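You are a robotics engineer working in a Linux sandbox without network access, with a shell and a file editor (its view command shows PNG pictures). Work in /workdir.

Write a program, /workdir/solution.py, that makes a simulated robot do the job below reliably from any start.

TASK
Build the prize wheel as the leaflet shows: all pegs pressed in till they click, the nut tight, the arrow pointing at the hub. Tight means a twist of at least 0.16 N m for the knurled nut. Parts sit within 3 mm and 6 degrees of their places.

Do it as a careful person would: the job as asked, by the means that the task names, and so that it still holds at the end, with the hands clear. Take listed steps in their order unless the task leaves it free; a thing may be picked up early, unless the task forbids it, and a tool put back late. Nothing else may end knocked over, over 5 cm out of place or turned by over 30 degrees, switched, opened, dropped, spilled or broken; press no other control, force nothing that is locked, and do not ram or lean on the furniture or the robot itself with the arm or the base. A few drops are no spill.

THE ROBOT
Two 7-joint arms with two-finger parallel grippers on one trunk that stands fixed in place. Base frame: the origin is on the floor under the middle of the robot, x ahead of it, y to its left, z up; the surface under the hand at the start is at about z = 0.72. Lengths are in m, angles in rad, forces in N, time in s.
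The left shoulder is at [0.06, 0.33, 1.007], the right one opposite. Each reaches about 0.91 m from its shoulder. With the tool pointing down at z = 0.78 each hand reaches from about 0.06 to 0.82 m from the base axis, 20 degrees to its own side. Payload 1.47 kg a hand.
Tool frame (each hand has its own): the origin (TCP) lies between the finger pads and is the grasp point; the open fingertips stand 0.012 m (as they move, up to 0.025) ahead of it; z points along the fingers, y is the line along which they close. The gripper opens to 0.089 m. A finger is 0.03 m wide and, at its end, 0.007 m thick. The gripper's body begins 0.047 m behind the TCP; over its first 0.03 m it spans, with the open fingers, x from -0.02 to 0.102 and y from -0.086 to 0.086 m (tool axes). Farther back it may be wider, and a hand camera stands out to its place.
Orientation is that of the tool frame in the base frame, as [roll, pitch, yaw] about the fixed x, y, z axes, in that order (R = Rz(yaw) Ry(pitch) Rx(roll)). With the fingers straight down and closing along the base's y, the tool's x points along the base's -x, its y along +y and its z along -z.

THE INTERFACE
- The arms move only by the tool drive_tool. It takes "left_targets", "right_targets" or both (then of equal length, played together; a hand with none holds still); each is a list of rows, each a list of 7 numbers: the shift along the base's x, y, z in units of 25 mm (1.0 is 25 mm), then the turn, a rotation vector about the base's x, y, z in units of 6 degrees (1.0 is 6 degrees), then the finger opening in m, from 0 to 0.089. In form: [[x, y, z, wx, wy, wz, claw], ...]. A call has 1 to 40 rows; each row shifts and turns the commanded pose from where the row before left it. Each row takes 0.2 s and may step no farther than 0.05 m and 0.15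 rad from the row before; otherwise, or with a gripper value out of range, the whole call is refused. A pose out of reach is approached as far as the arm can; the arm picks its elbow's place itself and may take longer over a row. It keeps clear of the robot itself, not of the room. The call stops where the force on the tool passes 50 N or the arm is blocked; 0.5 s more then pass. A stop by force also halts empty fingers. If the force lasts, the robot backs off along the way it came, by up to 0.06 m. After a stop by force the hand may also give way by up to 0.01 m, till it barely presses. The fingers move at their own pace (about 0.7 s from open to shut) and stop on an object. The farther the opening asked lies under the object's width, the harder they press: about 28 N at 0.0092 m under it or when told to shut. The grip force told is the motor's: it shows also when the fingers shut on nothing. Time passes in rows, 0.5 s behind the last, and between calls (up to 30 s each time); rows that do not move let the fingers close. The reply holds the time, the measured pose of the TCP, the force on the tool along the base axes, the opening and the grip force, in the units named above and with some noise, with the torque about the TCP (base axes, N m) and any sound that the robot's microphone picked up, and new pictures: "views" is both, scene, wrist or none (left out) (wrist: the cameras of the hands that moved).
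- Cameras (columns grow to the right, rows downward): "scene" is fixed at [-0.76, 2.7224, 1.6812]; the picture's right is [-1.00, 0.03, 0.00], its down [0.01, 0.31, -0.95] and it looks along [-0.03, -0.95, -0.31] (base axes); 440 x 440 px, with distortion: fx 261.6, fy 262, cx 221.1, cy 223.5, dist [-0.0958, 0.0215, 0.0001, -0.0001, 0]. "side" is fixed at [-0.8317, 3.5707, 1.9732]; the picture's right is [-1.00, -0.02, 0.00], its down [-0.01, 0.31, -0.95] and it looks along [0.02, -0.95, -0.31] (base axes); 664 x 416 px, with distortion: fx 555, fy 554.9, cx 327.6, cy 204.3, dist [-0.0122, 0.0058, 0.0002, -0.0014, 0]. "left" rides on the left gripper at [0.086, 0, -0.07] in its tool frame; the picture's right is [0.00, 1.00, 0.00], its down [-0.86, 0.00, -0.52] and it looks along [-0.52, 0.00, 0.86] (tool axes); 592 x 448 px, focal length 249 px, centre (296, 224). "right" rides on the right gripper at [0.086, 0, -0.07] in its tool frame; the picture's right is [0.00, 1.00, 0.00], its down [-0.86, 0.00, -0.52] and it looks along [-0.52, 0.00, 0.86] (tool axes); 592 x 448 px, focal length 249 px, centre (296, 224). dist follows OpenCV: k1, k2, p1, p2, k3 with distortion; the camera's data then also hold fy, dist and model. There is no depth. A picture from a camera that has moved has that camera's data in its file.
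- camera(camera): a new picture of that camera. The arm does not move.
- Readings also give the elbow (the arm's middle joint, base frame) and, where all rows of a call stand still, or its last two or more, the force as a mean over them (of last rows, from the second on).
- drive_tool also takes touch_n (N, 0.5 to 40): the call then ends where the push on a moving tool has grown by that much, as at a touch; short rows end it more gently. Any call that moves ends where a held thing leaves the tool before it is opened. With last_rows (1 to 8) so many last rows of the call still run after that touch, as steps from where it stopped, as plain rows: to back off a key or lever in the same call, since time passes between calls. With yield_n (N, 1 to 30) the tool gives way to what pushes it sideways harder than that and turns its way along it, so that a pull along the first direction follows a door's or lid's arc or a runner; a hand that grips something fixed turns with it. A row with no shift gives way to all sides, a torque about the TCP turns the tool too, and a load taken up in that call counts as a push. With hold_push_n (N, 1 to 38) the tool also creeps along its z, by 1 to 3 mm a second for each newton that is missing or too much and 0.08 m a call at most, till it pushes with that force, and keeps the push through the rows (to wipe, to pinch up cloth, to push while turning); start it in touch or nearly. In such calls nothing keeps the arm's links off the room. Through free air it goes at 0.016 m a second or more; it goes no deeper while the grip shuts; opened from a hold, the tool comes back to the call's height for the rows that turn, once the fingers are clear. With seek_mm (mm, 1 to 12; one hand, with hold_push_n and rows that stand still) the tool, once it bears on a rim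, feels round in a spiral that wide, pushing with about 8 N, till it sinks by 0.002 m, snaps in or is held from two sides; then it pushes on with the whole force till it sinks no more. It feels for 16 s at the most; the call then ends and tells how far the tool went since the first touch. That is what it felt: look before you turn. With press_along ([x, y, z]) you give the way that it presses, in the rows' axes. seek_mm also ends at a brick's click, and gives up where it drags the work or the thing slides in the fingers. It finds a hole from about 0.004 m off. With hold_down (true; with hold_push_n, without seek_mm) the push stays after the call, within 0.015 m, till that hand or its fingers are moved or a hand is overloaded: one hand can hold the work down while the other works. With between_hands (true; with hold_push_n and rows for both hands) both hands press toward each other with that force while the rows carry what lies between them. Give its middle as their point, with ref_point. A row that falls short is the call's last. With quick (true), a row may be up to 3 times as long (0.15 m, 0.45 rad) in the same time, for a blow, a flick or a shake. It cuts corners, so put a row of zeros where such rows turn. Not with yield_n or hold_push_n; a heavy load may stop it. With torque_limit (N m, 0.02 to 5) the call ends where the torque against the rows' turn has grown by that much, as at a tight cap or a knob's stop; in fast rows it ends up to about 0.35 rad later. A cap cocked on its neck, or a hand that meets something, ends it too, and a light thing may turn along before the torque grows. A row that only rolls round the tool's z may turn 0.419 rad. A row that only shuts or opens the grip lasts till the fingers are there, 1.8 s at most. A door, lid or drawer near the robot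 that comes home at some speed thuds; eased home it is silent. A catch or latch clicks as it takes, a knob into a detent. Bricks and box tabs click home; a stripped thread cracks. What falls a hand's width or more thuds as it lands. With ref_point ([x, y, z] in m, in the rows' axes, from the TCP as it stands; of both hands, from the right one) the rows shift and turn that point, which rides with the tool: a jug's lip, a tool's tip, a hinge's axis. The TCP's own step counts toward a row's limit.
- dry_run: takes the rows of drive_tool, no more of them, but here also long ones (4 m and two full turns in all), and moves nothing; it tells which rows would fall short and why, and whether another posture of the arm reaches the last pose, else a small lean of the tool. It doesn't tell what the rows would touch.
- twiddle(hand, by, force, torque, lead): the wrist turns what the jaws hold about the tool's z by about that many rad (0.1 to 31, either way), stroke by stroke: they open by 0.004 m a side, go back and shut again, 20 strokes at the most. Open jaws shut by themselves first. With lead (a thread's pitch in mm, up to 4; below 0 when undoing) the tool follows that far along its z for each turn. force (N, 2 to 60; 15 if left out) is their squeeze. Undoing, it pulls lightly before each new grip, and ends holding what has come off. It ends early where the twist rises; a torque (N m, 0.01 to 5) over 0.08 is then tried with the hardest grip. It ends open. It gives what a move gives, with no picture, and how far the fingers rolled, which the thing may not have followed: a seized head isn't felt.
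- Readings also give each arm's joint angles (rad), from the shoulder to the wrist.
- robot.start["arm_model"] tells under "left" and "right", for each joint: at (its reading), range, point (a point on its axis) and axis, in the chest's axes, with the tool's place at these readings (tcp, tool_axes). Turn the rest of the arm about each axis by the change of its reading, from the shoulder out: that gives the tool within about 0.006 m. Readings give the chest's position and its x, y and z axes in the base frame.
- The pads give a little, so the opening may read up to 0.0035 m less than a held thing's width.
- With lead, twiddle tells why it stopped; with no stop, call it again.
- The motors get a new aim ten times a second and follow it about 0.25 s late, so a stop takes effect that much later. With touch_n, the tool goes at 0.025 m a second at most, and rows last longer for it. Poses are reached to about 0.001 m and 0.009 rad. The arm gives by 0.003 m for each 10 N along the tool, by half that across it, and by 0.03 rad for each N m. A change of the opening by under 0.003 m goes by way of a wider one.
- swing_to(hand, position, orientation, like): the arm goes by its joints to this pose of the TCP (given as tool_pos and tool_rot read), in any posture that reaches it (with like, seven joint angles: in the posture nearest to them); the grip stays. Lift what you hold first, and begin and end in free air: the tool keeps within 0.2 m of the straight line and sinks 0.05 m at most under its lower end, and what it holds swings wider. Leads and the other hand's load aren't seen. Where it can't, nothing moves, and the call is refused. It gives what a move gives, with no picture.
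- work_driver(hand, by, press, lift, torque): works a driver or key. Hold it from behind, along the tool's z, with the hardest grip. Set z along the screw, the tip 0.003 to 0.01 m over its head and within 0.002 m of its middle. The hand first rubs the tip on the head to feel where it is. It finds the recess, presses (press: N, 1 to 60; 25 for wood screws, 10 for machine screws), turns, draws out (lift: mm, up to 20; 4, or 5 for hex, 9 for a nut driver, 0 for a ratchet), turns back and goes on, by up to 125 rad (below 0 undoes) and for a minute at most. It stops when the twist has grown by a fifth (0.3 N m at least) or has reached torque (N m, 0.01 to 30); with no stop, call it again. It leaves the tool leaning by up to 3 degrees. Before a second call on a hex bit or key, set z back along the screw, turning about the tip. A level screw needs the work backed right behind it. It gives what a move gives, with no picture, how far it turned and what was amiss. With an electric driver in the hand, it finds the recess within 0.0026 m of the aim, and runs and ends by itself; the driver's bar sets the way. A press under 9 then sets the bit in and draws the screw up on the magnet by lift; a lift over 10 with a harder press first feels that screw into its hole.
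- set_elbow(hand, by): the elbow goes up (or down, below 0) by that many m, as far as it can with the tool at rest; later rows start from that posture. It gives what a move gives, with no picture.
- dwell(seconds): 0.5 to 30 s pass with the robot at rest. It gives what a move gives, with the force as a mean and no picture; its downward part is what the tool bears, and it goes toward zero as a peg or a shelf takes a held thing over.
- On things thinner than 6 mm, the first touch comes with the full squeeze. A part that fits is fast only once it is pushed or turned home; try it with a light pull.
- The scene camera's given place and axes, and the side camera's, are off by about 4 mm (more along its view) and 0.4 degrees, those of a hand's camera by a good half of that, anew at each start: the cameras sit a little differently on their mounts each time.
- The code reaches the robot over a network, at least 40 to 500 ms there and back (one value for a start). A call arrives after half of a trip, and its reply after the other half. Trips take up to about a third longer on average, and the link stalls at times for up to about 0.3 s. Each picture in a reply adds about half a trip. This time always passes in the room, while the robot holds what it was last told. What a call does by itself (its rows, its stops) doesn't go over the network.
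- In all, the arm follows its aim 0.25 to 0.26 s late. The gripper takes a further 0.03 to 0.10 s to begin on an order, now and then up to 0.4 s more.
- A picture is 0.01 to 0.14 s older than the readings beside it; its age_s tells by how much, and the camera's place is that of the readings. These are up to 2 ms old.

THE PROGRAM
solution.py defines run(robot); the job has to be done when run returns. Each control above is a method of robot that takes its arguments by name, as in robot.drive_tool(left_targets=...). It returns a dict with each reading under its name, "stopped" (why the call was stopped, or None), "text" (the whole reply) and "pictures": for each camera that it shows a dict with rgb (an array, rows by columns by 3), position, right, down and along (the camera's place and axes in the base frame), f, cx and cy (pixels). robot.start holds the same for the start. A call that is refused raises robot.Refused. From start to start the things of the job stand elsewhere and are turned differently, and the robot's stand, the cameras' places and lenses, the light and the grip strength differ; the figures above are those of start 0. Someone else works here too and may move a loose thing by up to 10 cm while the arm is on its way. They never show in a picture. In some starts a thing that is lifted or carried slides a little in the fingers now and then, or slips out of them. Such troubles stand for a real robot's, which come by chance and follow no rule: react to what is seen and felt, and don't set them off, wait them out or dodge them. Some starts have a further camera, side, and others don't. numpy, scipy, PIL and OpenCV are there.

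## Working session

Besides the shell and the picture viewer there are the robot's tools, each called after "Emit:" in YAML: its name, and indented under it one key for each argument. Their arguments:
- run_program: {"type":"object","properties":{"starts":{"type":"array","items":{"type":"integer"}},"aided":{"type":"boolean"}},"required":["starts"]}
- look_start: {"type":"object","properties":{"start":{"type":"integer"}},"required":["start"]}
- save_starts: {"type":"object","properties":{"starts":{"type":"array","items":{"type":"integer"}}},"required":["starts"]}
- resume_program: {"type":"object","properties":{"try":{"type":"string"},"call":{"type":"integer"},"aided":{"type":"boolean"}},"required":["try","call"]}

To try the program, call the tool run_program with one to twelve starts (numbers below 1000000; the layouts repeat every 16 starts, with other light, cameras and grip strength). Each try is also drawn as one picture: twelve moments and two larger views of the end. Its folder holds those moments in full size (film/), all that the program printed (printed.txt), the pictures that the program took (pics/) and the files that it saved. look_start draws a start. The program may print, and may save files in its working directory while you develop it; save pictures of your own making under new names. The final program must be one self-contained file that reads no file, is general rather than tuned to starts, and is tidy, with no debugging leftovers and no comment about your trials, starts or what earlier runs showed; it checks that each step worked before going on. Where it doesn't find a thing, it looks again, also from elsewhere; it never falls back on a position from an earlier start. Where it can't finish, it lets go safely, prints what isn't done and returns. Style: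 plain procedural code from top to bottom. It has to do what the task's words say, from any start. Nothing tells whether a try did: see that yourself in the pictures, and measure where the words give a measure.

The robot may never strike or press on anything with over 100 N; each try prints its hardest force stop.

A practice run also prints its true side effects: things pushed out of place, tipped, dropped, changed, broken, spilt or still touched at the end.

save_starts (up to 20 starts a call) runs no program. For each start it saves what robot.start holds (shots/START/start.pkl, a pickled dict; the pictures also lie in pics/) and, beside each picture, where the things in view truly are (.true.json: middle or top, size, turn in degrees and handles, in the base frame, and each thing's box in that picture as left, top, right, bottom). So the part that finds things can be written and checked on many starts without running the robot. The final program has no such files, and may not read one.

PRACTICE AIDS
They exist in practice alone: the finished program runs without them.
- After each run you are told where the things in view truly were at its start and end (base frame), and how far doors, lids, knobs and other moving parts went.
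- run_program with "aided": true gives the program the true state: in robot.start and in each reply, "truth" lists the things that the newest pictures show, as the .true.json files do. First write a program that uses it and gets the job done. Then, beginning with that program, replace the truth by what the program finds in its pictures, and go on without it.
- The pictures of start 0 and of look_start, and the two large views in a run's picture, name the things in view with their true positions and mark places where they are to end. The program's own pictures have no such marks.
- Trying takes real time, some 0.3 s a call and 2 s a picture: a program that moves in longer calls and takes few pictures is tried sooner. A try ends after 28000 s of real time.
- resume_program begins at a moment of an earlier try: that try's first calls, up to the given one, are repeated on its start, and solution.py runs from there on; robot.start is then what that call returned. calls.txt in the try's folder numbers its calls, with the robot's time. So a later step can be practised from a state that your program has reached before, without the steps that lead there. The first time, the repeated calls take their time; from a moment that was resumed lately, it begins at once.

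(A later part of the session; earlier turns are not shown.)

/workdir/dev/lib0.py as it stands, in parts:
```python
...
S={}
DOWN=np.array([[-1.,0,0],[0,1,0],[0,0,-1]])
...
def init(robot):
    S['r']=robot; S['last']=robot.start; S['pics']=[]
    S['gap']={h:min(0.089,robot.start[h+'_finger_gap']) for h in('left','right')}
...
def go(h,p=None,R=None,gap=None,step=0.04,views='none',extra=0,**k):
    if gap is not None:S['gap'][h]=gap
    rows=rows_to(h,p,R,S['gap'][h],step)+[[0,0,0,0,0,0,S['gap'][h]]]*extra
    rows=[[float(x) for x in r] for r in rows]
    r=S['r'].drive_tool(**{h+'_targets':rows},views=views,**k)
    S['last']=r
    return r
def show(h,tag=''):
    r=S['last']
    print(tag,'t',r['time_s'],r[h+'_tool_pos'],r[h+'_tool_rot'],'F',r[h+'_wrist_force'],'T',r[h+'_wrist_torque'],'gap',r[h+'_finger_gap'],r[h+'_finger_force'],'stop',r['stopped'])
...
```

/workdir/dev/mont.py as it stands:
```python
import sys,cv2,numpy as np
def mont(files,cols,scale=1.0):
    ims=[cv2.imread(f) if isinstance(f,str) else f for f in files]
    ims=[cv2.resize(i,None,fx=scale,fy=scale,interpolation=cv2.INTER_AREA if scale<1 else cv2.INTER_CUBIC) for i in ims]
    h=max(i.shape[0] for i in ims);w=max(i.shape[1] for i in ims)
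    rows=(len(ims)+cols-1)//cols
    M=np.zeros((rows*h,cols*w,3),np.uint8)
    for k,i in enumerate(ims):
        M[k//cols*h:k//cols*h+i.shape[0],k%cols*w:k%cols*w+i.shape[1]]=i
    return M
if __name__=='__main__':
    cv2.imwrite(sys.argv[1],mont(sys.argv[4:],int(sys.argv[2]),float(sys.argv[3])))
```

View /workdir/dev/m1.png

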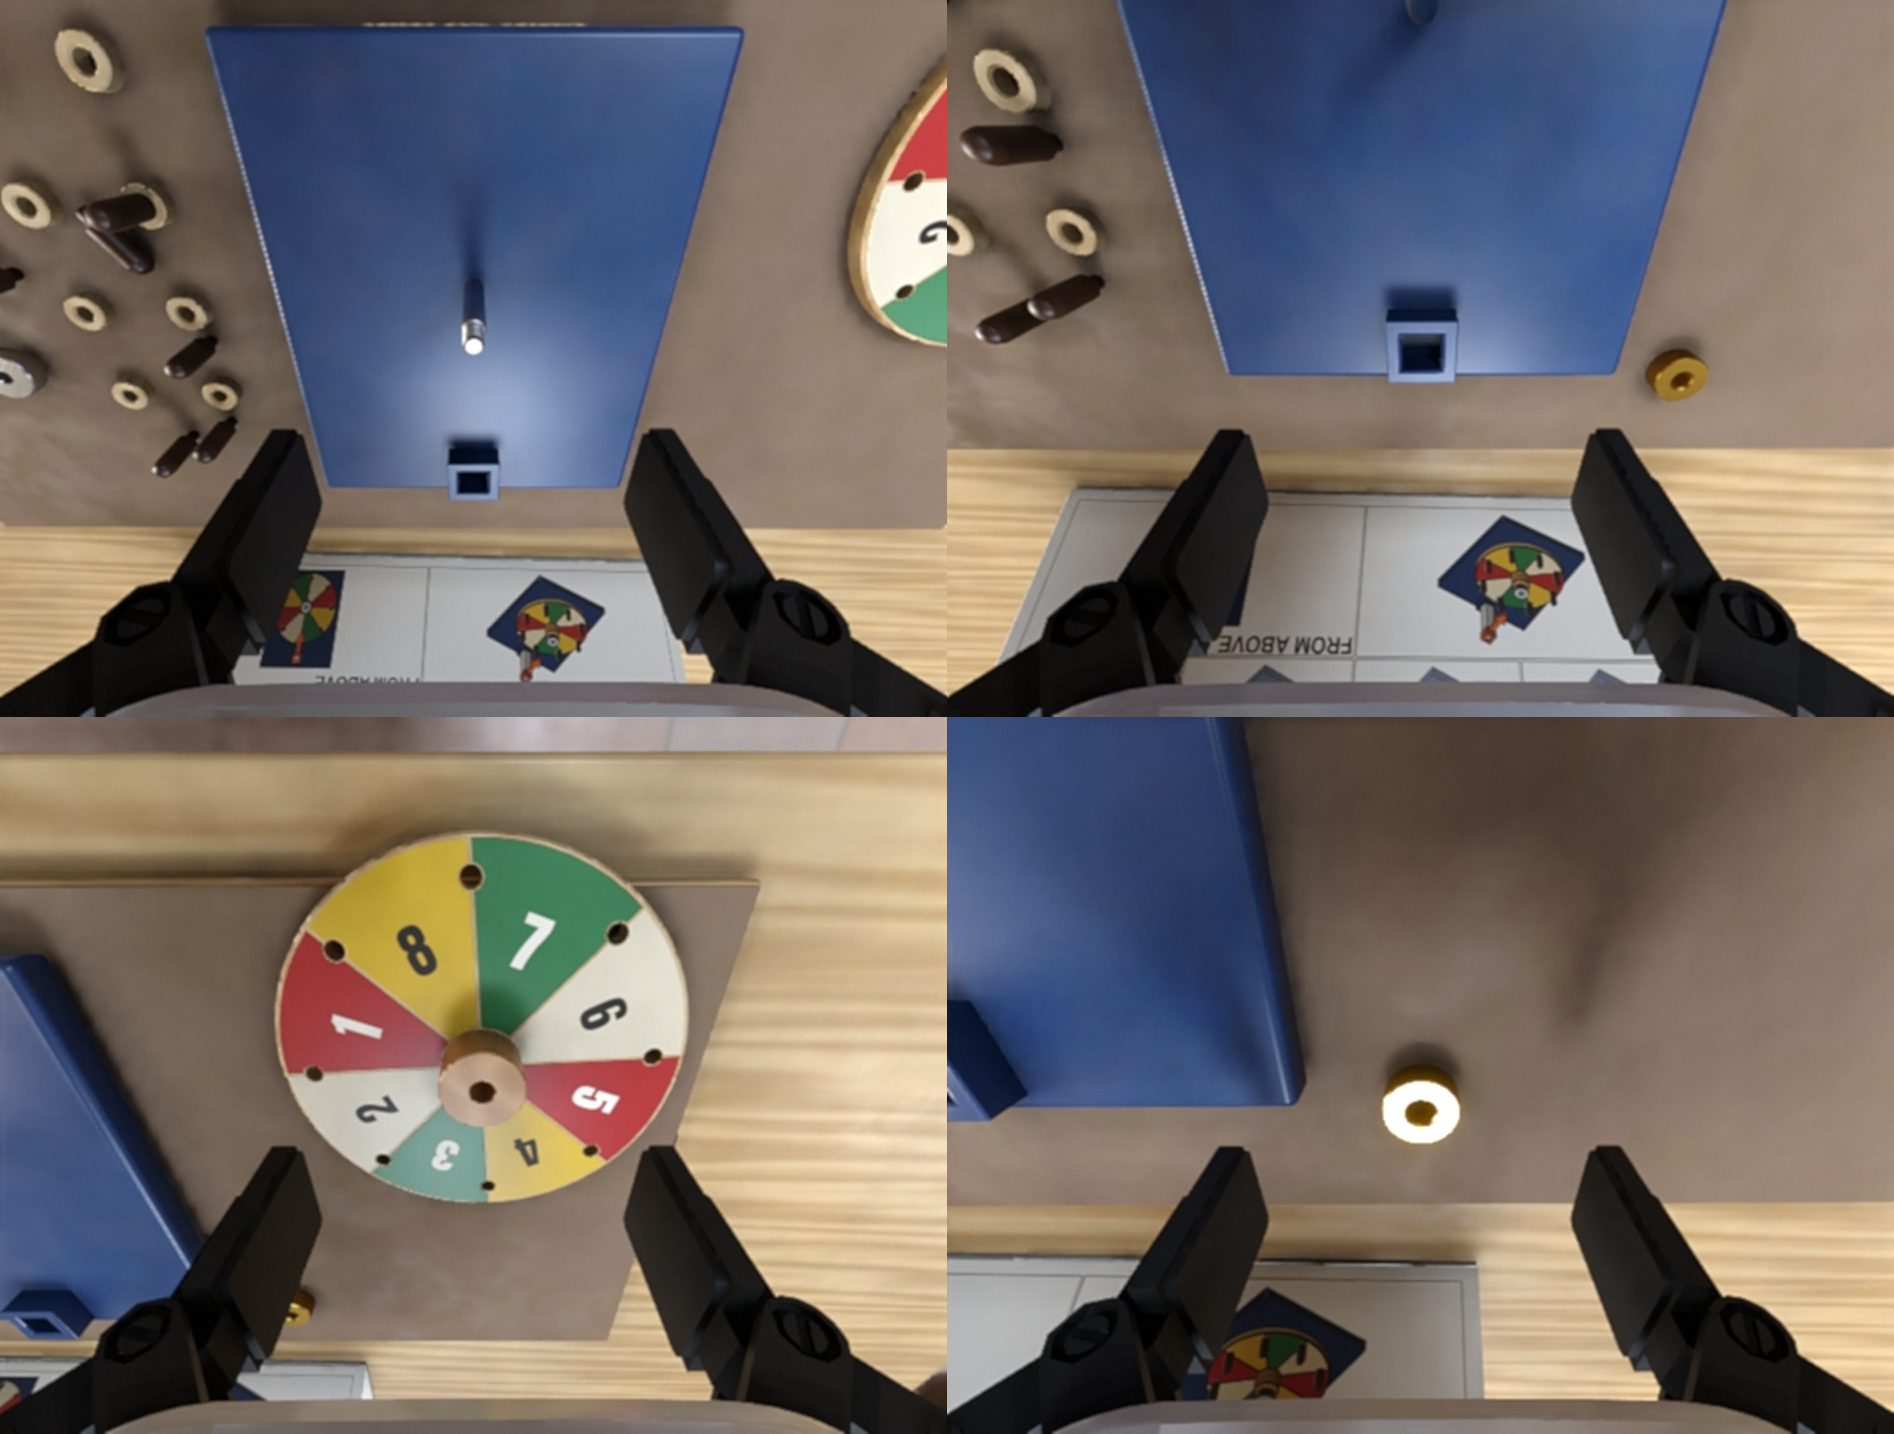

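View /workdir/dev/m2.png

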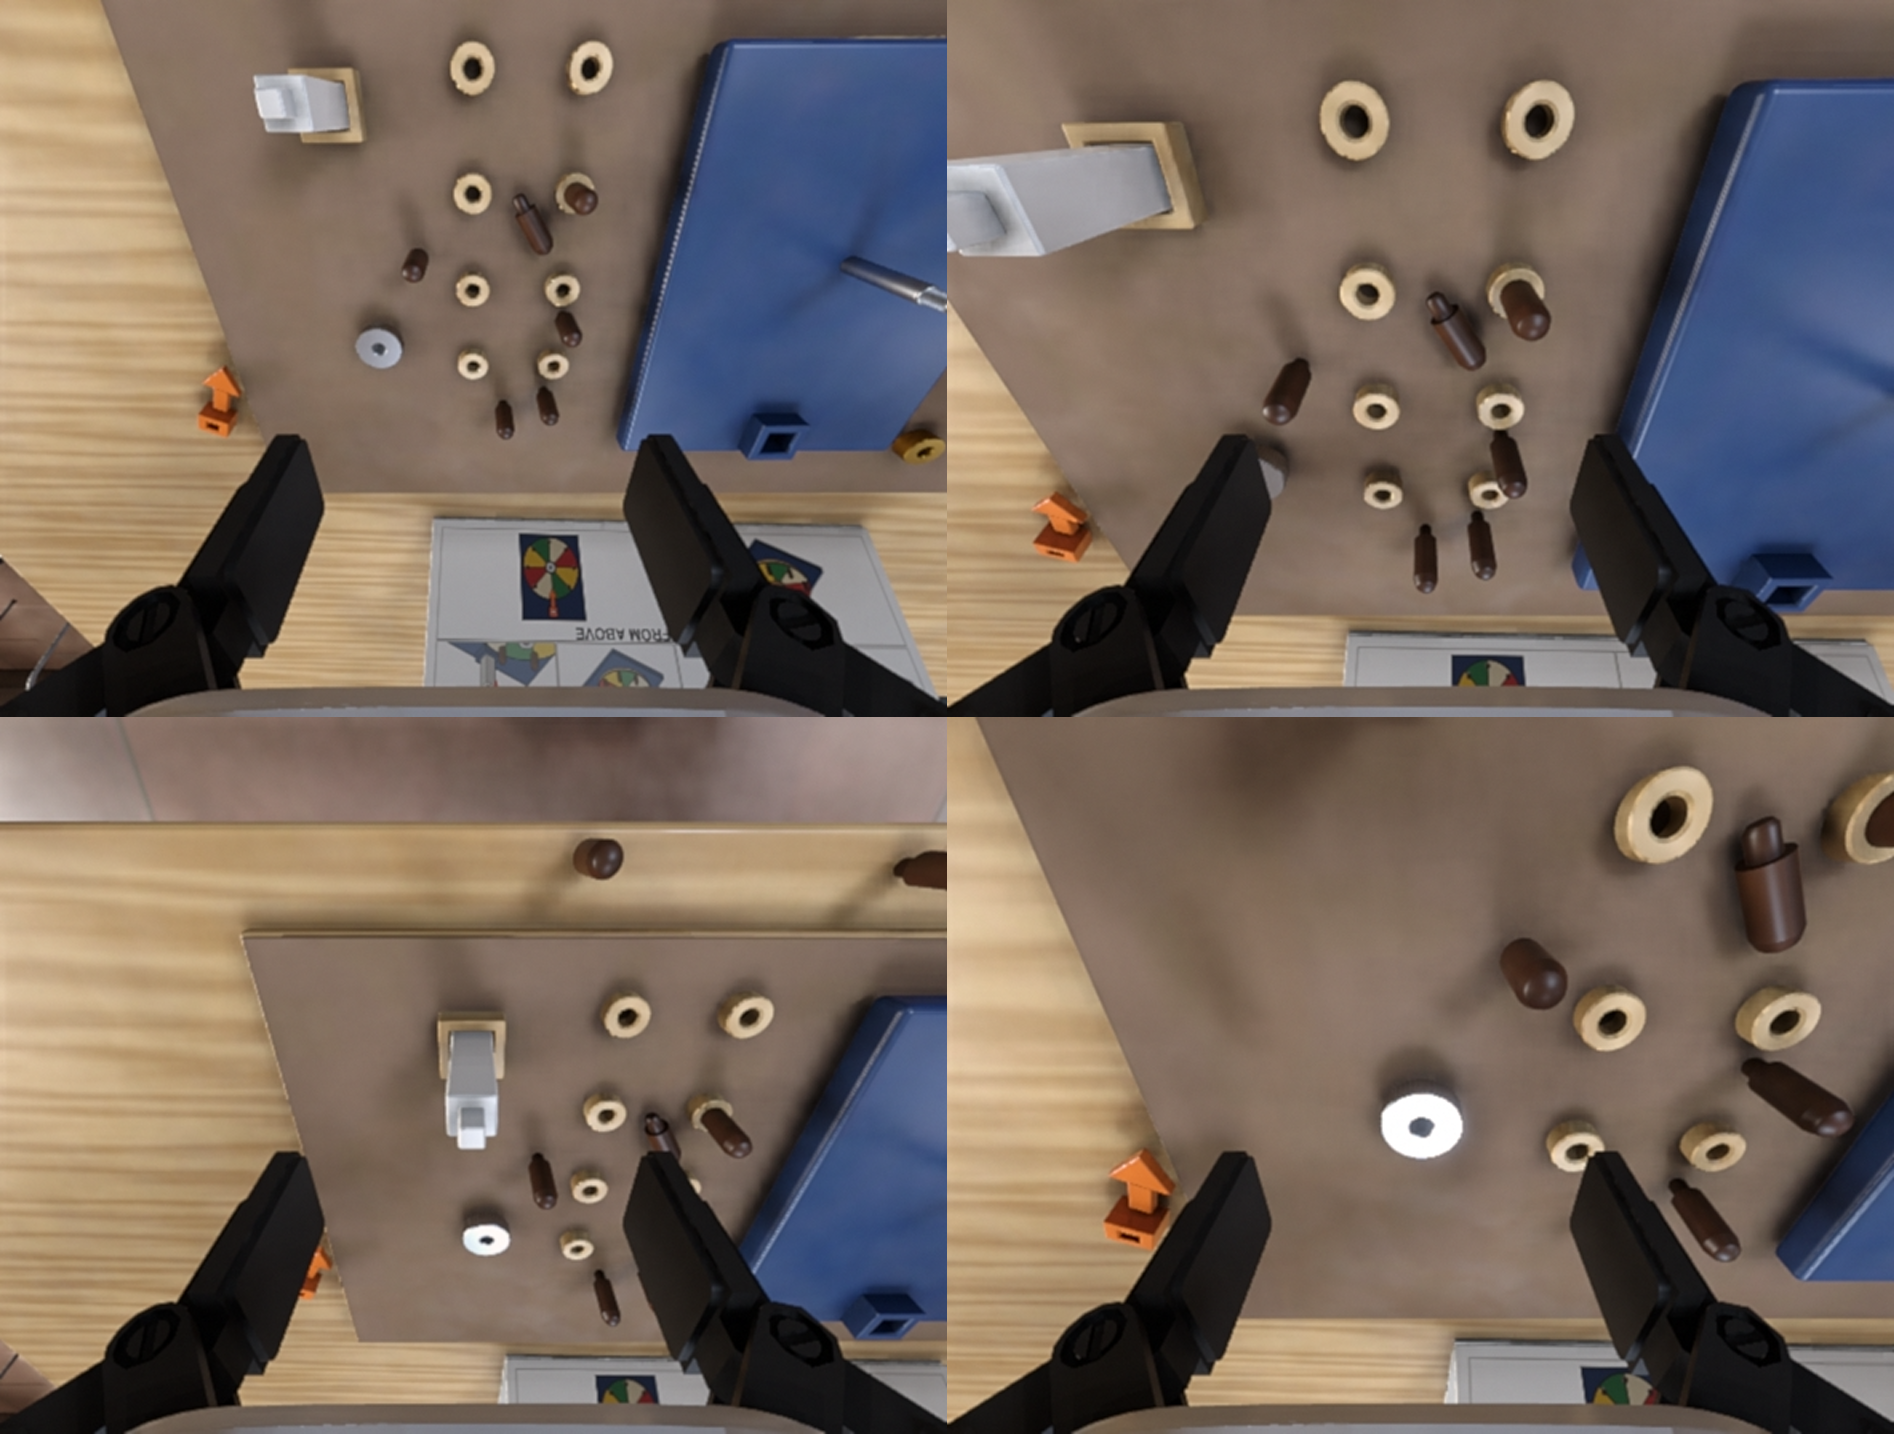

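View /workdir/dev/m3.png

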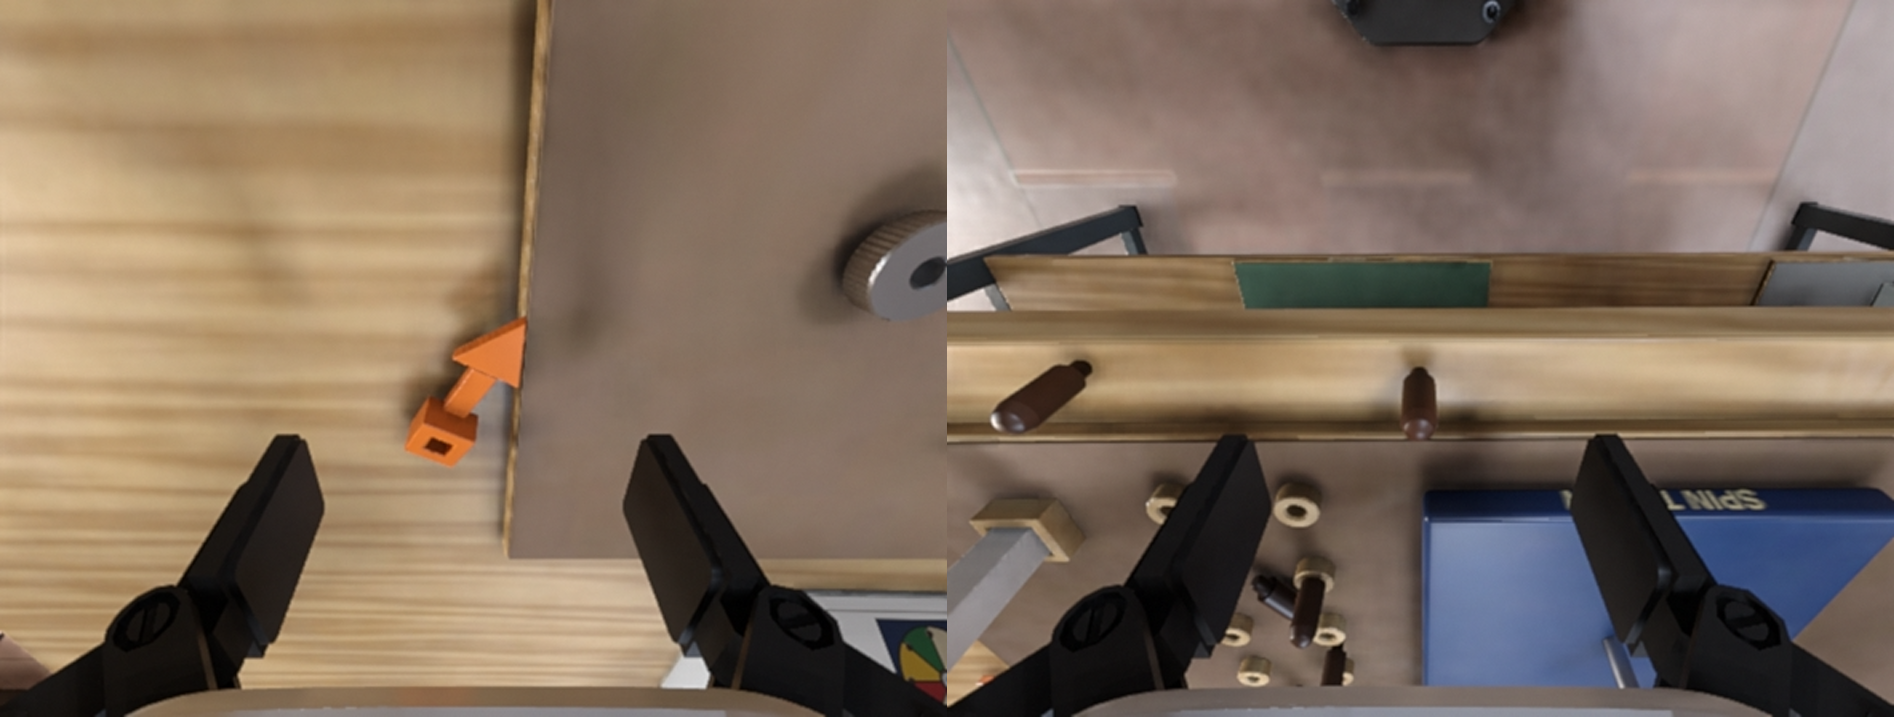

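```bash
cd /workdir; python3 dev/mont.py dev/m1.png 4 0.8 shots/{3,4,5,6,7,8,9,10,11,12,13,14}/pics/000_left.png
cat dev/lib0.py > solution.py; cat >> solution.py <<'E'
def raw(h,rows,**k):
    r=S['r'].drive_tool(**{h+'_targets':[[float(x) for x in q] for q in rows]},views='none',**k); S['last']=r; return r
def run(robot):
    init(robot)
    h='left'
    go(h,[0.55,0.2,0.9],DOWN,gap=0.089); show(h,'a')
    for i in range(3): raw(h,[[0,0,0,0,0,0,0.089]]); show(h,'zero')
    robot.dwell(seconds=2)
    raw(h,[[0,0,0,0,0,0,0.089]]); show(h,'zero')
    for d in [(0.04,0,0)]*4+[(-0.04,0,0)]*4+[(0,0.02,0)]*4+[(0,-0.02,0)]*4+[(0,0,-0.04)]*3+[(0,0,0.04)]*3:
        raw(h,[[*d,0,0,0,0.089]]); show(h,str(d))
    for i in range(3):
        raw(h,[[1,0,0,0,0,0,0.089]]*2); show(h,'+50')
        raw(h,[[-1,0,0,0,0,0,0.089]]*2); show(h,'-50')
    for i in range(3):
        raw(h,[[0,0,-1,0,0,0,0.089]]*2+[[0,0,0,0,0,0,0.089]]*3); show(h,'z-50')
        raw(h,[[0,0,1,0,0,0,0.089]]*2+[[0,0,0,0,0,0,0.089]]*3); show(h,'z+50')
    r=robot.dry_run(left_targets=[[10,0,0,0,0,0,0.05]]); print(r)
    for g in (0.089,0.05,0.018,0.0):
        go(h,[0.68,0.36,0.775],DOWN,gap=g,extra=4); show(h,'over')
        r=raw(h,[[0,0,-0.2,0,0,0,g]]*9,touch_n=3); show(h,'touch %g'%g)
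        if g==0: print(r['text'])
        S['last']=robot.dwell(seconds=0.6); show(h,'dwell')
    for i in range(4):
        raw(h,[[0,0,-0.04,0,0,0,0]]+[[0,0,0,0,0,0,0]]*3); show(h,'push 1mm')
    go(h,[0.68,0.36,0.9],DOWN)
E
```

```text
(no output)
```

View /workdir/dev/m1.png

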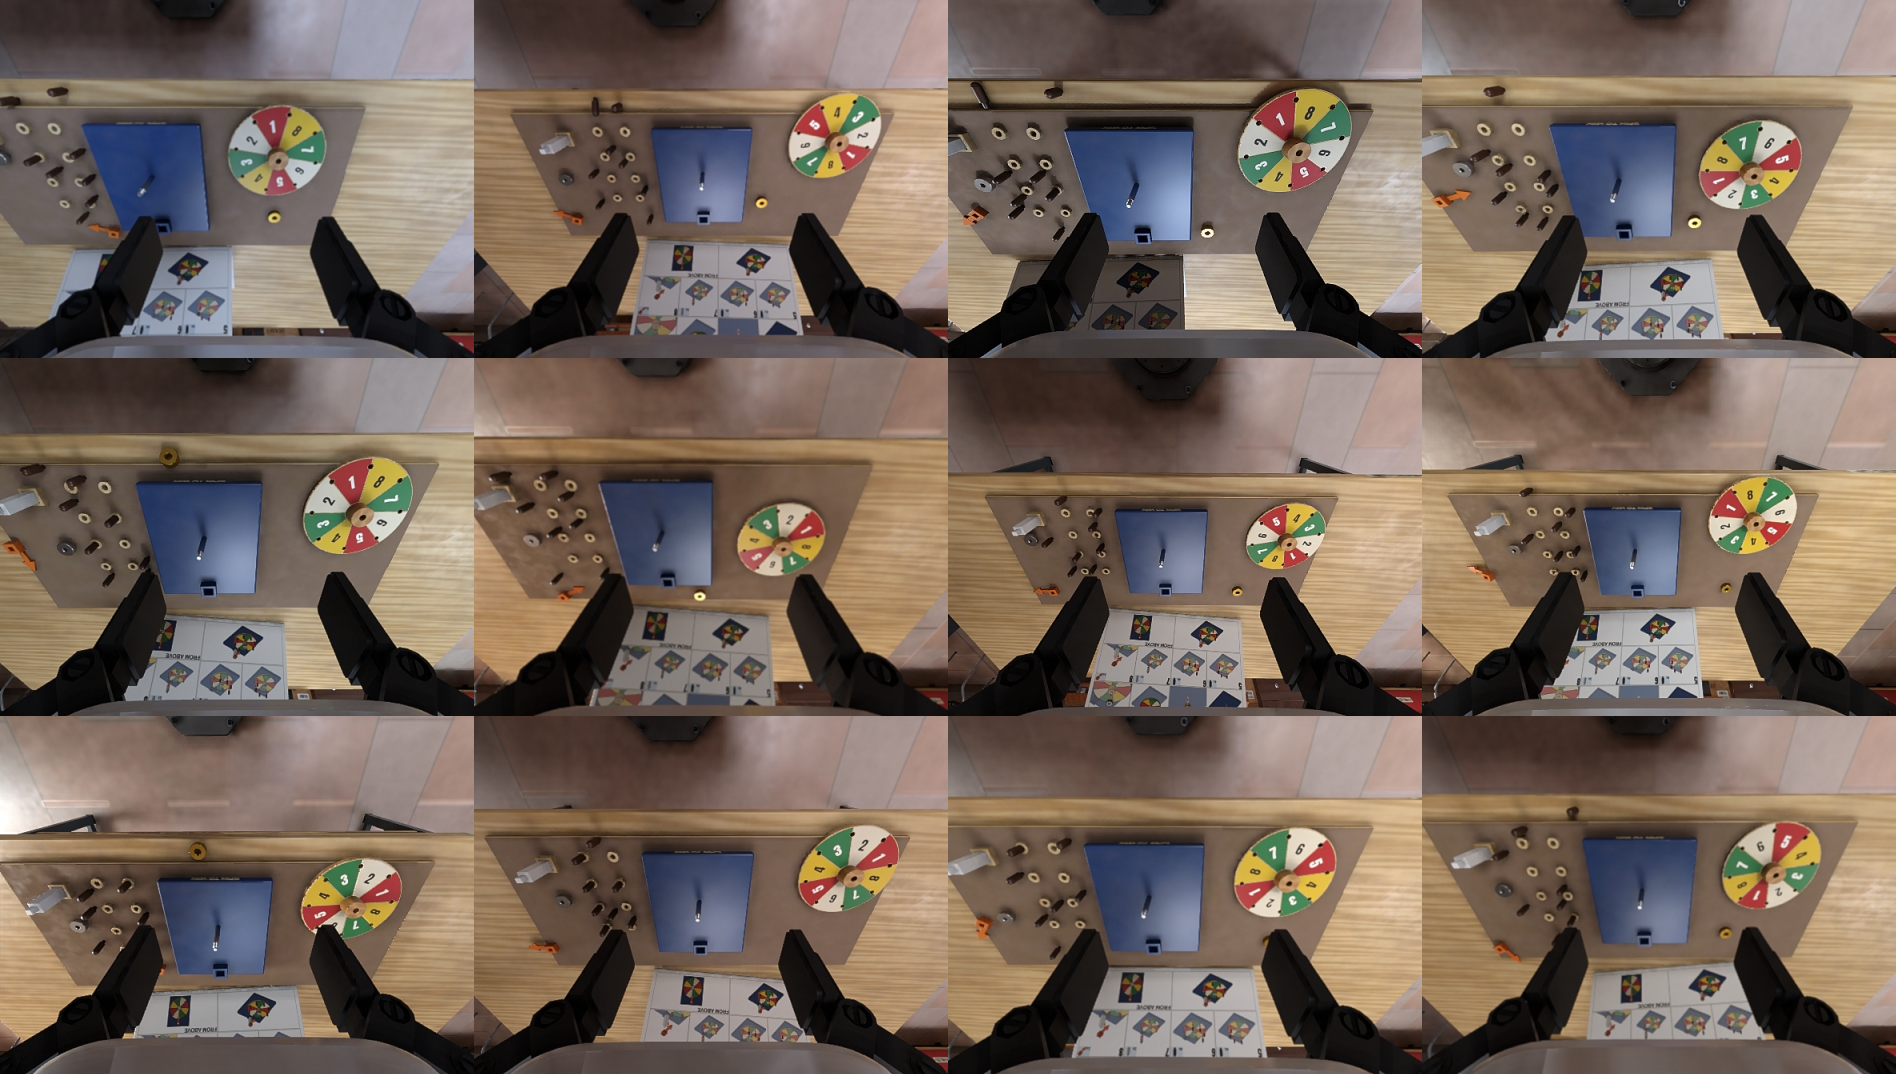

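Emit:
run_program:
  starts: [0]
  aided: true

```text
start 0: the program ran to its end; ended at 69 s after 58 calls; force stops 0; side effects: none; picture: runs/003_start0/film.png
truly, at the start (base frame, m): brass bush middle [0.717, 0.23, 0.738], turned -161.0 degrees; numbered wheel middle [0.514, 0.363, 0.748], turned -132.0 degrees; pointer post middle [0.49, -0.19, 0.769], turned -90.0 degrees; arrow pointer middle [0.672, -0.307, 0.736], turned -117.0 degrees; wheel peg middle [0.416, -0.011, 0.738], turned -13.0 degrees; wheel peg middle [0.53, -0.065, 0.75], turned -90.0 degrees; wheel peg middle [0.605, -0.062, 0.75], turned -141.0 degrees; wheel peg middle [0.665, -0.069, 0.75], turned 2.0 degrees; wheel peg middle [0.412, -0.144, 0.738], turned 75.0 degrees; wheel peg middle [0.547, -0.086, 0.739], turned -58.0 degrees; wheel peg middle [0.565, -0.152, 0.75], turned -157.0 degrees; wheel peg middle [0.677, -0.098, 0.75], turned 105.0 degrees; knurled nut middle [0.623, -0.181, 0.739], turned -8.0 degrees; prize wheel base middle [0.588, 0.09, 0.771], turned -90.0 degrees; brown job board middle [0.61, 0.09, 0.732], turned -90.0 degrees
truly, at the end (base frame, m): brass bush middle [0.717, 0.23, 0.738], turned -161.0 degrees; numbered wheel middle [0.514, 0.363, 0.748], turned -132.0 degrees; pointer post middle [0.49, -0.19, 0.769], turned -90.0 degrees; arrow pointer middle [0.672, -0.307, 0.736], turned -117.0 degrees; wheel peg middle [0.416, -0.011, 0.738], turned -13.0 degrees; wheel peg middle [0.53, -0.065, 0.75], turned -90.0 degrees; wheel peg middle [0.605, -0.062, 0.75], turned -141.0 degrees; wheel peg middle [0.665, -0.069, 0.75], turned 2.0 degrees; wheel peg middle [0.412, -0.144, 0.738], turned 75.0 degrees; wheel peg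 middle [0.547, -0.086, 0.739], turned -58.0 degrees; wheel peg middle [0.565, -0.152, 0.75], turned -157.0 degrees; wheel peg middle [0.677, -0.098, 0.75], turned 105.0 degrees; knurled nut middle [0.623, -0.181, 0.739], turned -8.0 degrees; prize wheel base middle [0.588, 0.09, 0.771], turned -90.0 degrees; brown job board middle [0.61, 0.09, 0.732], turned -90.0 degrees; brown mailer right front ear middle [0.556, 0.403, 0.521], turned to -0.0 degrees (shut 90.0, open 0.0)
truly, parts that move: brown mailer right front ear turns from 90 (shut) to 0 (open) degrees: -0 at the start, -0 to -0 on the way, -0 at the end
, 0.0, 3.14] F [0.3, 0.1, -0.8] T [-0.01, -0.02, -0.01] gap 0.0176 0.1 stop None
touch 0.018 t 55.6 [0.6794, 0.3602, 0.7575] [-3.141, 0.0, 3.14] F [0.0, 0.6, 0.0] T [-0.01, -0.01, -0.02] gap 0.0176 0.1 stop stopped in row 5 (left hand): the force on the tool changed by as much as was asked; the commanded pose now lies on the row's line, as far along as the tool got
dwell t 56.8 [0.6794, 0.3601, 0.7575] [-3.141, 0.0, 3.14] F [-0.2, -0.2, 0.5] T [-0.03, -0.04, -0.03] gap 0.0176 0.1 stop None
over t 58.4 [0.6797, 0.3601, 0.7744] [-3.141, -0.002, 3.14] F [-0.8, 0.8, -0.1] T [0.02, 0.03, 0.02] gap 0.0001 20.9 stop None
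touch 0 t 60.1 [0.6803, 0.3609, 0.7564] [-3.141, -0.002, 3.14] F [-0.5, 0.6, 0.4] T [0.01, 0.0, 0.0] gap 0.0001 21.9 stop stopped in row 5 (left hand): the force on the tool changed by as much as was asked; the commanded pose now lies on the row's line, as far along as the tool got
time_s: 60.1
left_tool_pos: [0.6803, 0.3609, 0.7564]
left_tool_rot: [-3.141, -0.002, 3.14]
left_wrist_force: [-0.5, 0.6, 0.4]
left_wrist_torque: [0.01, 0.0, 0.0]
left_finger_gap: 0.0001
left_finger_force: 21.9
left_joint angles: [-0.333, 0.812, 0.361, 1.539, -0.346, 0.857, -2.99]
left_elbow: [0.2976, 0.3942, 1.1712]
right_tool_pos: [0.4426, -0.2161, 1.0735]
right_tool_rot: [-3.141, 0.0, 3.14]
right_wrist_force: [0.3, 0.4, -0.1]
right_wrist_torque: [-0.01, 0.02, -0.01]
right_finger_gap: 0.089
right_finger_force: 0.1
right_joint angles: [1.721, -0.723, -1.007, 1.974, -0.593, 1.602, -2.311]
right_elbow: [0.1293, -0.495, 1.2433]
left joints allow a turn about the tool's z of: [0.349, -6.283]
chest position: [-0.0, 0.0, 1.0071]
chest axes: [[1.0, 0.0, 0.0], [0.0, 1.0, 0.0], [0.0, 0.0, 1.0]]
stopped in row 5 (left hand): the force on the tool changed by as much as was asked; the commanded pose now lies on the row's line, as far along as the tool got
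dwell t 61.3 [0.6804, 0.3608, 0.7564] [-3.141, -0.002, 3.14] F [0.1, 0.4, 0.1] T [0.0, -0.03, -0.02] gap 0.0001 22.3 stop None
push 1mm t 62.7 [0.6805, 0.3608, 0.7563] [-3.141, 0.0, 3.14] F [-1.7, -0.9, 2.2] T [0.03, 0.02, -0.06] gap 0.0001 21.8 stop None
push 1mm t 64.1 [0.6805, 0.3608, 0.7563] [-3.141, 0.0, 3.14] F [-1.8, 0.3, 4.2] T [0.0, 0.01, -0.07] gap 0.0001 22.1 stop None
push 1mm t 65.5 [0.6806, 0.3607, 0.7563] [-3.141, 0.0, 3.14] F [-1.8, -0.6, 5.6] T [0.0, 0.02, 0.03] gap 0.0001 22.1 stop None
push 1mm t 66.9 [0.6806, 0.3607, 0.7563] [-3.141, 0.0, 3.14] F [-3.6, 0.0, 7.5] T [0.01, 0.07, 0.01] gap 0.0001 22.4 stop None
```

```bash
cd /workdir; head -52 runs/003_start0/printed.txt | sed 's/ F \[.*gap/ gap/; s/stop None//' | cut -c1-420
```

```text
a t 2.2 [0.5508, 0.2015, 0.9008] [-3.141, -0.002, 3.142] gap 0.0884 0.1 
zero t 3.0 [0.5508, 0.2012, 0.9012] [-3.141, 0.0, 3.14] gap 0.0884 0.2 
zero t 3.8 [0.5508, 0.2011, 0.9013] [-3.141, 0.0, 3.14] gap 0.0884 0.0 
zero t 4.6 [0.5508, 0.2011, 0.9013] [-3.141, 0.0, 3.14] gap 0.0884 0.0 
zero t 8.0 [0.5508, 0.2011, 0.9013] [-3.141, 0.0, 3.14] gap 0.0884 0.0 
(0.04, 0, 0) t 8.8 [0.5517, 0.2009, 0.9015] [-3.141, 0.0, 3.14] gap 0.0884 0.1 
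(0.04, 0, 0) t 9.6 [0.5515, 0.2009, 0.9002] [-3.141, 0.0, 3.142] gap 0.0884 0.0 
(0.04, 0, 0) t 10.4 [0.5527, 0.2007, 0.9002] [-3.141, 0.0, 3.14] gap 0.0884 0.0 
(0.04, 0, 0) t 11.2 [0.5544, 0.2008, 0.9001] [-3.141, 0.0, 3.14] gap 0.0884 0.0 
(-0.04, 0, 0) t 12.0 [0.5531, 0.2008, 0.9004] [-3.141, 0.0, 3.142] gap 0.0884 0.1 
(-0.04, 0, 0) t 12.8 [0.5519, 0.1999, 0.9003] [-3.141, 0.0, 3.142] gap 0.0884 0.1 
(-0.04, 0, 0) t 13.6 [0.551, 0.2009, 0.9001] [-3.141, 0.0, 3.142] gap 0.0884 0.1 
(-0.04, 0, 0) t 14.4 [0.55, 0.1996, 0.9003] [-3.141, 0.0, 3.14] gap 0.0884 0.1 
(0, 0.02, 0) t 15.2 [0.55, 0.201, 0.9002] [-3.141, 0.0, 3.142] gap 0.0884 0.0 
(0, 0.02, 0) t 16.0 [0.55, 0.2009, 0.9003] [-3.141, 0.0, 3.142] gap 0.0884 0.1 
(0, 0.02, 0) t 16.8 [0.55, 0.202, 0.9002] [-3.141, 0.0, 3.142] gap 0.0884 0.2 
(0, 0.02, 0) t 17.6 [0.5499, 0.203, 0.9001] [-3.141, 0.0, 3.142] gap 0.0884 0.0 
(0, -0.02, 0) t 18.4 [0.5498, 0.2018, 0.9002] [-3.141, 0.0, 3.14] gap 0.0884 0.0 
(0, -0.02, 0) t 19.1 [0.5498, 0.2019, 0.9001] [-3.141, 0.0, 3.142] gap 0.0884 0.1 
(0, -0.02, 0) t 19.9 [0.5498, 0.2007, 0.9003] [-3.141, 0.0, 3.14] gap 0.0884 0.0 
(0, -0.02, 0) t 20.7 [0.5499, 0.2009, 0.9002] [-3.141, 0.0, 3.142] gap 0.0884 0.1 
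(0, 0, -0.04) t 21.7 [0.5499, 0.2004, 0.899] [-3.141, 0.0, 3.14] gap 0.0884 0.0 
(0, 0, -0.04) t 22.5 [0.5496, 0.1995, 0.8982] [-3.141, 0.0, 3.142] gap 0.0884 0.0 
(0, 0, -0.04) t 23.3 [0.5498, 0.1998, 0.8968] [-3.141, 0.0, 3.142] gap 0.0884 0.0 
(0, 0, 0.04) t 24.1 [0.5497, 0.201, 0.898] [-3.141, 0.0, 3.142] gap 0.0884 0.0 
(0, 0, 0.04) t 24.9 [0.5495, 0.2008, 0.899] [-3.141, 0.0, 3.142] gap 0.0884 0.1 
(0, 0, 0.04) t 25.7 [0.5497, 0.2008, 0.9002] [-3.141, 0.0, 3.142] gap 0.0884 0.1 
+50 t 26.6 [0.6011, 0.2006, 0.8998] [-3.141, -0.002, 3.14] gap 0.0884 0.1 
-50 t 27.6 [0.5525, 0.2005, 0.9005] [-3.141, 0.002, 3.14] gap 0.0884 0.0 
+50 t 28.6 [0.6013, 0.2006, 0.8994] [-3.141, -0.002, 3.14] gap 0.0884 0.1 
-50 t 29.8 [0.5521, 0.2003, 0.8991] [-3.141, 0.002, 3.14] gap 0.0884 0.0 
+50 t 30.8 [0.6009, 0.2008, 0.8994] [-3.141, -0.002, 3.142] gap 0.0884 0.0 
-50 t 31.9 [0.5511, 0.2001, 0.9007] [-3.141, 0.002, 3.14] gap 0.0884 0.1 
z-50 t 33.5 [0.5504, 0.2004, 0.8496] [-3.141, 0.0, 3.14] gap 0.0884 0.1 
z+50 t 35.1 [0.5505, 0.2012, 0.9006] [-3.141, 0.0, 3.142] gap 0.0884 0.0 
z-50 t 36.7 [0.5497, 0.2002, 0.8503] [-3.141, 0.0, 3.142] gap 0.0884 0.2 
z+50 t 38.3 [0.5482, 0.1996, 0.899] [-3.141, 0.0, 3.142] gap 0.0884 0.1 
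z-50 t 39.9 [0.5493, 0.2013, 0.849] [-3.141, 0.0, 3.142] gap 0.0884 0.1 
z+50 t 41.5 [0.5487, 0.2002, 0.8993] [-3.141, 0.0, 3.142] gap 0.0884 0.1 
{'stopped': None, 'text': 'left hand would fall short: row 1 (row 1: the arm is stretched; short by 0.044 m and 0.0 rad; no clear posture reaches the last pose from here; it does with the tool turned by [0.0, -0.524, 0.0] rad about the base axes)', 'left hand would fall short': 'row 1 (row 1: the arm is stretched; short by 0.044 m and 0.0 rad; no clear posture reaches the last pose from here; it does with the tool tu
over t 44.4 [0.6804, 0.3594, 0.7759] [-3.141, 0.0, 3.14] gap 0.0884 0.1 
touch 0.089 t 46.6 [0.681, 0.36, 0.7443] [-3.141, 0.0, 3.14] gap 0.0884 0.1 stop stopped in row 8 (left hand): the force on the tool changed by as much as was asked; the commanded pose now lies on the row's line, as far along as the tool got
dwell t 47.8 [0.6811, 0.36, 0.7443] [-3.141, 0.0, 3.142] gap 0.0884 0.6 
over t 49.4 [0.6806, 0.3606, 0.7748] [-3.141, 0.0, 3.142] gap 0.0499 0.1 
touch 0.05 t 51.2 [0.6805, 0.3589, 0.7547] [-3.141, 0.0, 3.14] gap 0.0499 0.6 stop stopped in row 6 (left hand): the force on the tool changed by as much as was asked; the commanded pose now lies on the row's line, as far along as the tool got
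dwell t 52.4 [0.6805, 0.3589, 0.7547] [-3.141, 0.0, 3.14] gap 0.0499 0.2 
over t 54.0 [0.6797, 0.3598, 0.7741] [-3.141, 0.0, 3.14] gap 0.0176 0.1 
touch 0.018 t 55.6 [0.6794, 0.3602, 0.7575] [-3.141, 0.0, 3.14] gap 0.0176 0.1 stop stopped in row 5 (left hand): the force on the tool changed by as much as was asked; the commanded pose now lies on the row's line, as far along as the tool got
dwell t 56.8 [0.6794, 0.3601, 0.7575] [-3.141, 0.0, 3.14] gap 0.0176 0.1 
over t 58.4 [0.6797, 0.3601, 0.7744] [-3.141, -0.002, 3.14] gap 0.0001 20.9 
touch 0 t 60.1 [0.6803, 0.3609, 0.7564] [-3.141, -0.002, 3.14] gap 0.0001 21.9 stop stopped in row 5 (left hand): the force on the tool changed by as much as was asked; the commanded pose now lies on the row's line, as far along as the tool got
time_s: 60.1
```

```bash
cd /workdir; cat > dev/lib1.py <<'E'
import numpy as np, cv2, pickle, time
from scipy.spatial.transform import Rotation as Rot
S={}
SH={'left':np.array([0.06,0.33,1.007]),'right':np.array([0.06,-0.33,1.007])}
R0=np.diag([1.,-1,-1])
def rv(v): return Rot.from_rotvec(v).as_matrix()
def Rz(a): return rv([0,0,np.radians(a)])
def att(phi,pitch=0): return Rz(phi)@R0@rv([0,np.radians(pitch),0])
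def init(robot):
    S['r']=robot; S['last']=robot.start; S['pics']=[]
    S['gap']={h:min(0.089,robot.start[h+'_finger_gap']) if robot.start[h+'_finger_force']<5 else max(0,robot.start[h+'_finger_gap']-0.012) for h in('left','right')}
def pose(h):
    r=S['last']
    return np.array(r[h+'_tool_pos']),Rot.from_euler('xyz',r[h+'_tool_rot']).as_matrix()
def split(h,p,R,near=None):
    z=R[:,2]; ax=np.cross([0,0,-1.],z); s=np.linalg.norm(ax)
    sw=ax/s*np.arctan2(s,-z[2]) if s>1e-9 else np.zeros(3)
    x=rv(-sw)@R[:,0]; phi=np.arctan2(x[1],x[0])
    az=np.arctan2(p[1]-SH[h][1],p[0]-SH[h][0])
    c=az+(near or 0)
    return sw,(phi-c+np.pi)%(2*np.pi)-np.pi+c
def raw(h,rows,**k):
    k.setdefault('views','none')
    r=S['r'].drive_tool(**{h+'_targets':[[float(x) for x in q] for q in rows]},**k); S['last']=r; return r
def go(h,p=None,R=None,gap=None,step=0.045,extra=1,**k):
    if gap is not None:S['gap'][h]=gap
    p0,Ra=pose(h); p=p0 if p is None else np.array(p,float); R=Ra if R is None else R
    j7=S['last'][h+'_joint angles'][6]
    s0,f0=split(h,p0,Ra,j7*(1 if h=='left' else -1)); s1,f1=split(h,p,R)
    if np.linalg.norm(Rot.from_matrix(R@Ra.T).as_rotvec())<0.3: s1,f1=split(h,p,R,f0-np.arctan2(p[1]-SH[h][1],p[0]-SH[h][0]))
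    n=int(max(1,np.ceil(np.linalg.norm(p-p0)/step),np.ceil((np.linalg.norm(s1-s0)+abs(f1-f0))/0.145)))
    Rs=[rv(s0+(s1-s0)*t)@rv([0,0,f0+(f1-f0)*t])@R0 for t in np.linspace(0,1,n+1)]
    rows=[[*((p-p0)/n/0.025),*(Rot.from_matrix(b@a.T).as_rotvec()/np.radians(6)),S['gap'][h]] for a,b in zip(Rs,Rs[1:])]
    rows+=[[0,0,0,0,0,0,S['gap'][h]]]*extra
    for i in range(0,len(rows),40): r=raw(h,rows[i:i+40],**k)
    return r
def fine(h,p,R,tol=0.0005):
    for i in range(4):
        if np.linalg.norm(pose(h)[0]-p)<tol: break
        go(h,p,R)
def grip(h,g):
    S['gap'][h]=g; return raw(h,[[0,0,0,0,0,0,g]])
def show(h,tag=''):
    r=S['last']
    print(tag,'t',r['time_s'],r[h+'_tool_pos'],r[h+'_tool_rot'],'F',r[h+'_wrist_force'],'T',r[h+'_wrist_torque'],'gap',r[h+'_finger_gap'],r[h+'_finger_force'],'j7',r[h+'_joint angles'][6],r['stopped'] or '',{k:v for k,v in r.items() if k not in('text','pictures','truth','stopped','time_s') and not k.startswith(('left_','right_','chest','left joints','right joints'))} or '')
def snap(h,name):
    r=S['r'].camera(camera=h)
    P=dict(r['pictures'][h]); P['name']=name; P['hand']=h; P['tool']=pose(h); P['gap']=S['last'][h+'_finger_gap']; P['truth']=r.get('truth')
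    S['pics'].append(P)
    cv2.imwrite(name+'.png',P['rgb'][:,:,::-1])
    pickle.dump(S['pics'],open('pics.pkl','wb'))
    return P
def aim(target,phi,dist,pitch=0):
    """tool pose whose camera looks at target from dist"""
    R=att(phi,pitch); c=np.array(target)-R@np.array([-0.5161,0,0.8565])*dist
    return c-R@np.array([0.086,0,-0.07]),R
E
cat dev/lib1.py > solution.py; cat >> solution.py <<'E'
def run(robot):
    init(robot)
    go('left',[0.35,0.5,1.0],att(-90)); show('left')
    h='right'
    for i,(phi,d,pitch) in enumerate([(170,0.28,0),(100,0.28,0),(20,0.28,15),(-70,0.28,0),(-70,0.22,25)]):
        p,R=aim([0.57,-0.10,0.74],phi,d,pitch); go(h,p,R,gap=0.089,extra=2); show(h,str(p)); snap(h,f'rs{i}')
    go(h,[0.56,-0.15,0.92],att(0))
    for i,(t,phi,d,pitch) in enumerate([([0.49,-0.19,0.80],0,0.15,0),([0.49,-0.19,0.80],-90,0.15,-15),([0.547,-0.086,0.74],-60,0.17,20),([0.672,-0.307,0.736],-90,0.15,20),([0.672,-0.307,0.736],-120,0.15,-10),([0.623,-0.181,0.74],-90,0.16,-10)]):
        p,R=aim(t,phi,d,pitch); go(h,[p[0],p[1],0.92],R); go(h,p,R,extra=2); show(h,str(p)); snap(h,f'rc{i}'); go(h,[p[0],p[1],0.92],R)
    go(h,[0.35,-0.5,1.0],att(90)); show(h)
    h='left'
    for i,(t,phi,d,pitch) in enumerate([([0.56,0.0,0.74],-170,0.28,0),([0.56,0.0,0.74],-100,0.28,0),([0.56,0.0,0.74],-20,0.28,15),([0.56,0.0,0.74],70,0.28,0),([0.56,0.25,0.74],70,0.28,0),([0.56,0.25,0.74],-20,0.28,15),([0.56,0.25,0.74],-120,0.28,0)]):
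        p,R=aim(t,phi,d,pitch); go(h,p,R,gap=0.089,extra=2); show(h,str(p)); snap(h,f'ls{i}')
    for i,(t,phi,d,pitch) in enumerate([([0.565,0.09,0.80],-90,0.15,-15),([0.565,0.09,0.80],60,0.15,-15),([0.695,0.09,0.76],90,0.15,0),([0.717,0.23,0.74],90,0.15,-10),([0.514,0.363,0.75],0,0.16,-10),([0.514,0.363,0.75],0,0.17,30)]):
        p,R=aim(t,phi,d,pitch); go(h,[p[0],p[1],0.92],R); go(h,p,R,extra=2); show(h,str(p)); snap(h,f'lc{i}'); go(h,[p[0],p[1],0.92],R)
E
python3 -c "
import sys; sys.path.insert(0,'dev')
from lib1 import *
print(att(0,20).round(2)); print(aim([0.49,-0.19,0.80],0,0.15,0)[0], aim([0.49,-0.19,0.80],-90,0.15,-15)[0],aim([0.672,-0.307,0.736],-120,0.15,-10)[0],aim([0.672,-0.307,0.736],-90,0.15,20)[0],aim([0.547,-0.086,0.74],-60,0.17,20)[0])"
```

```text
[[ 0.94  0.    0.34]
 [ 0.   -1.    0.  ]
 [ 0.34  0.   -0.94]]
[ 0.481415 -0.19      0.858475] [ 0.49       -0.19684197  0.85870447] [ 0.67115025 -0.30847181  0.7950774 ] [ 0.672      -0.27893311  0.78801228] [ 0.53488691 -0.06501951  0.81163955]
```

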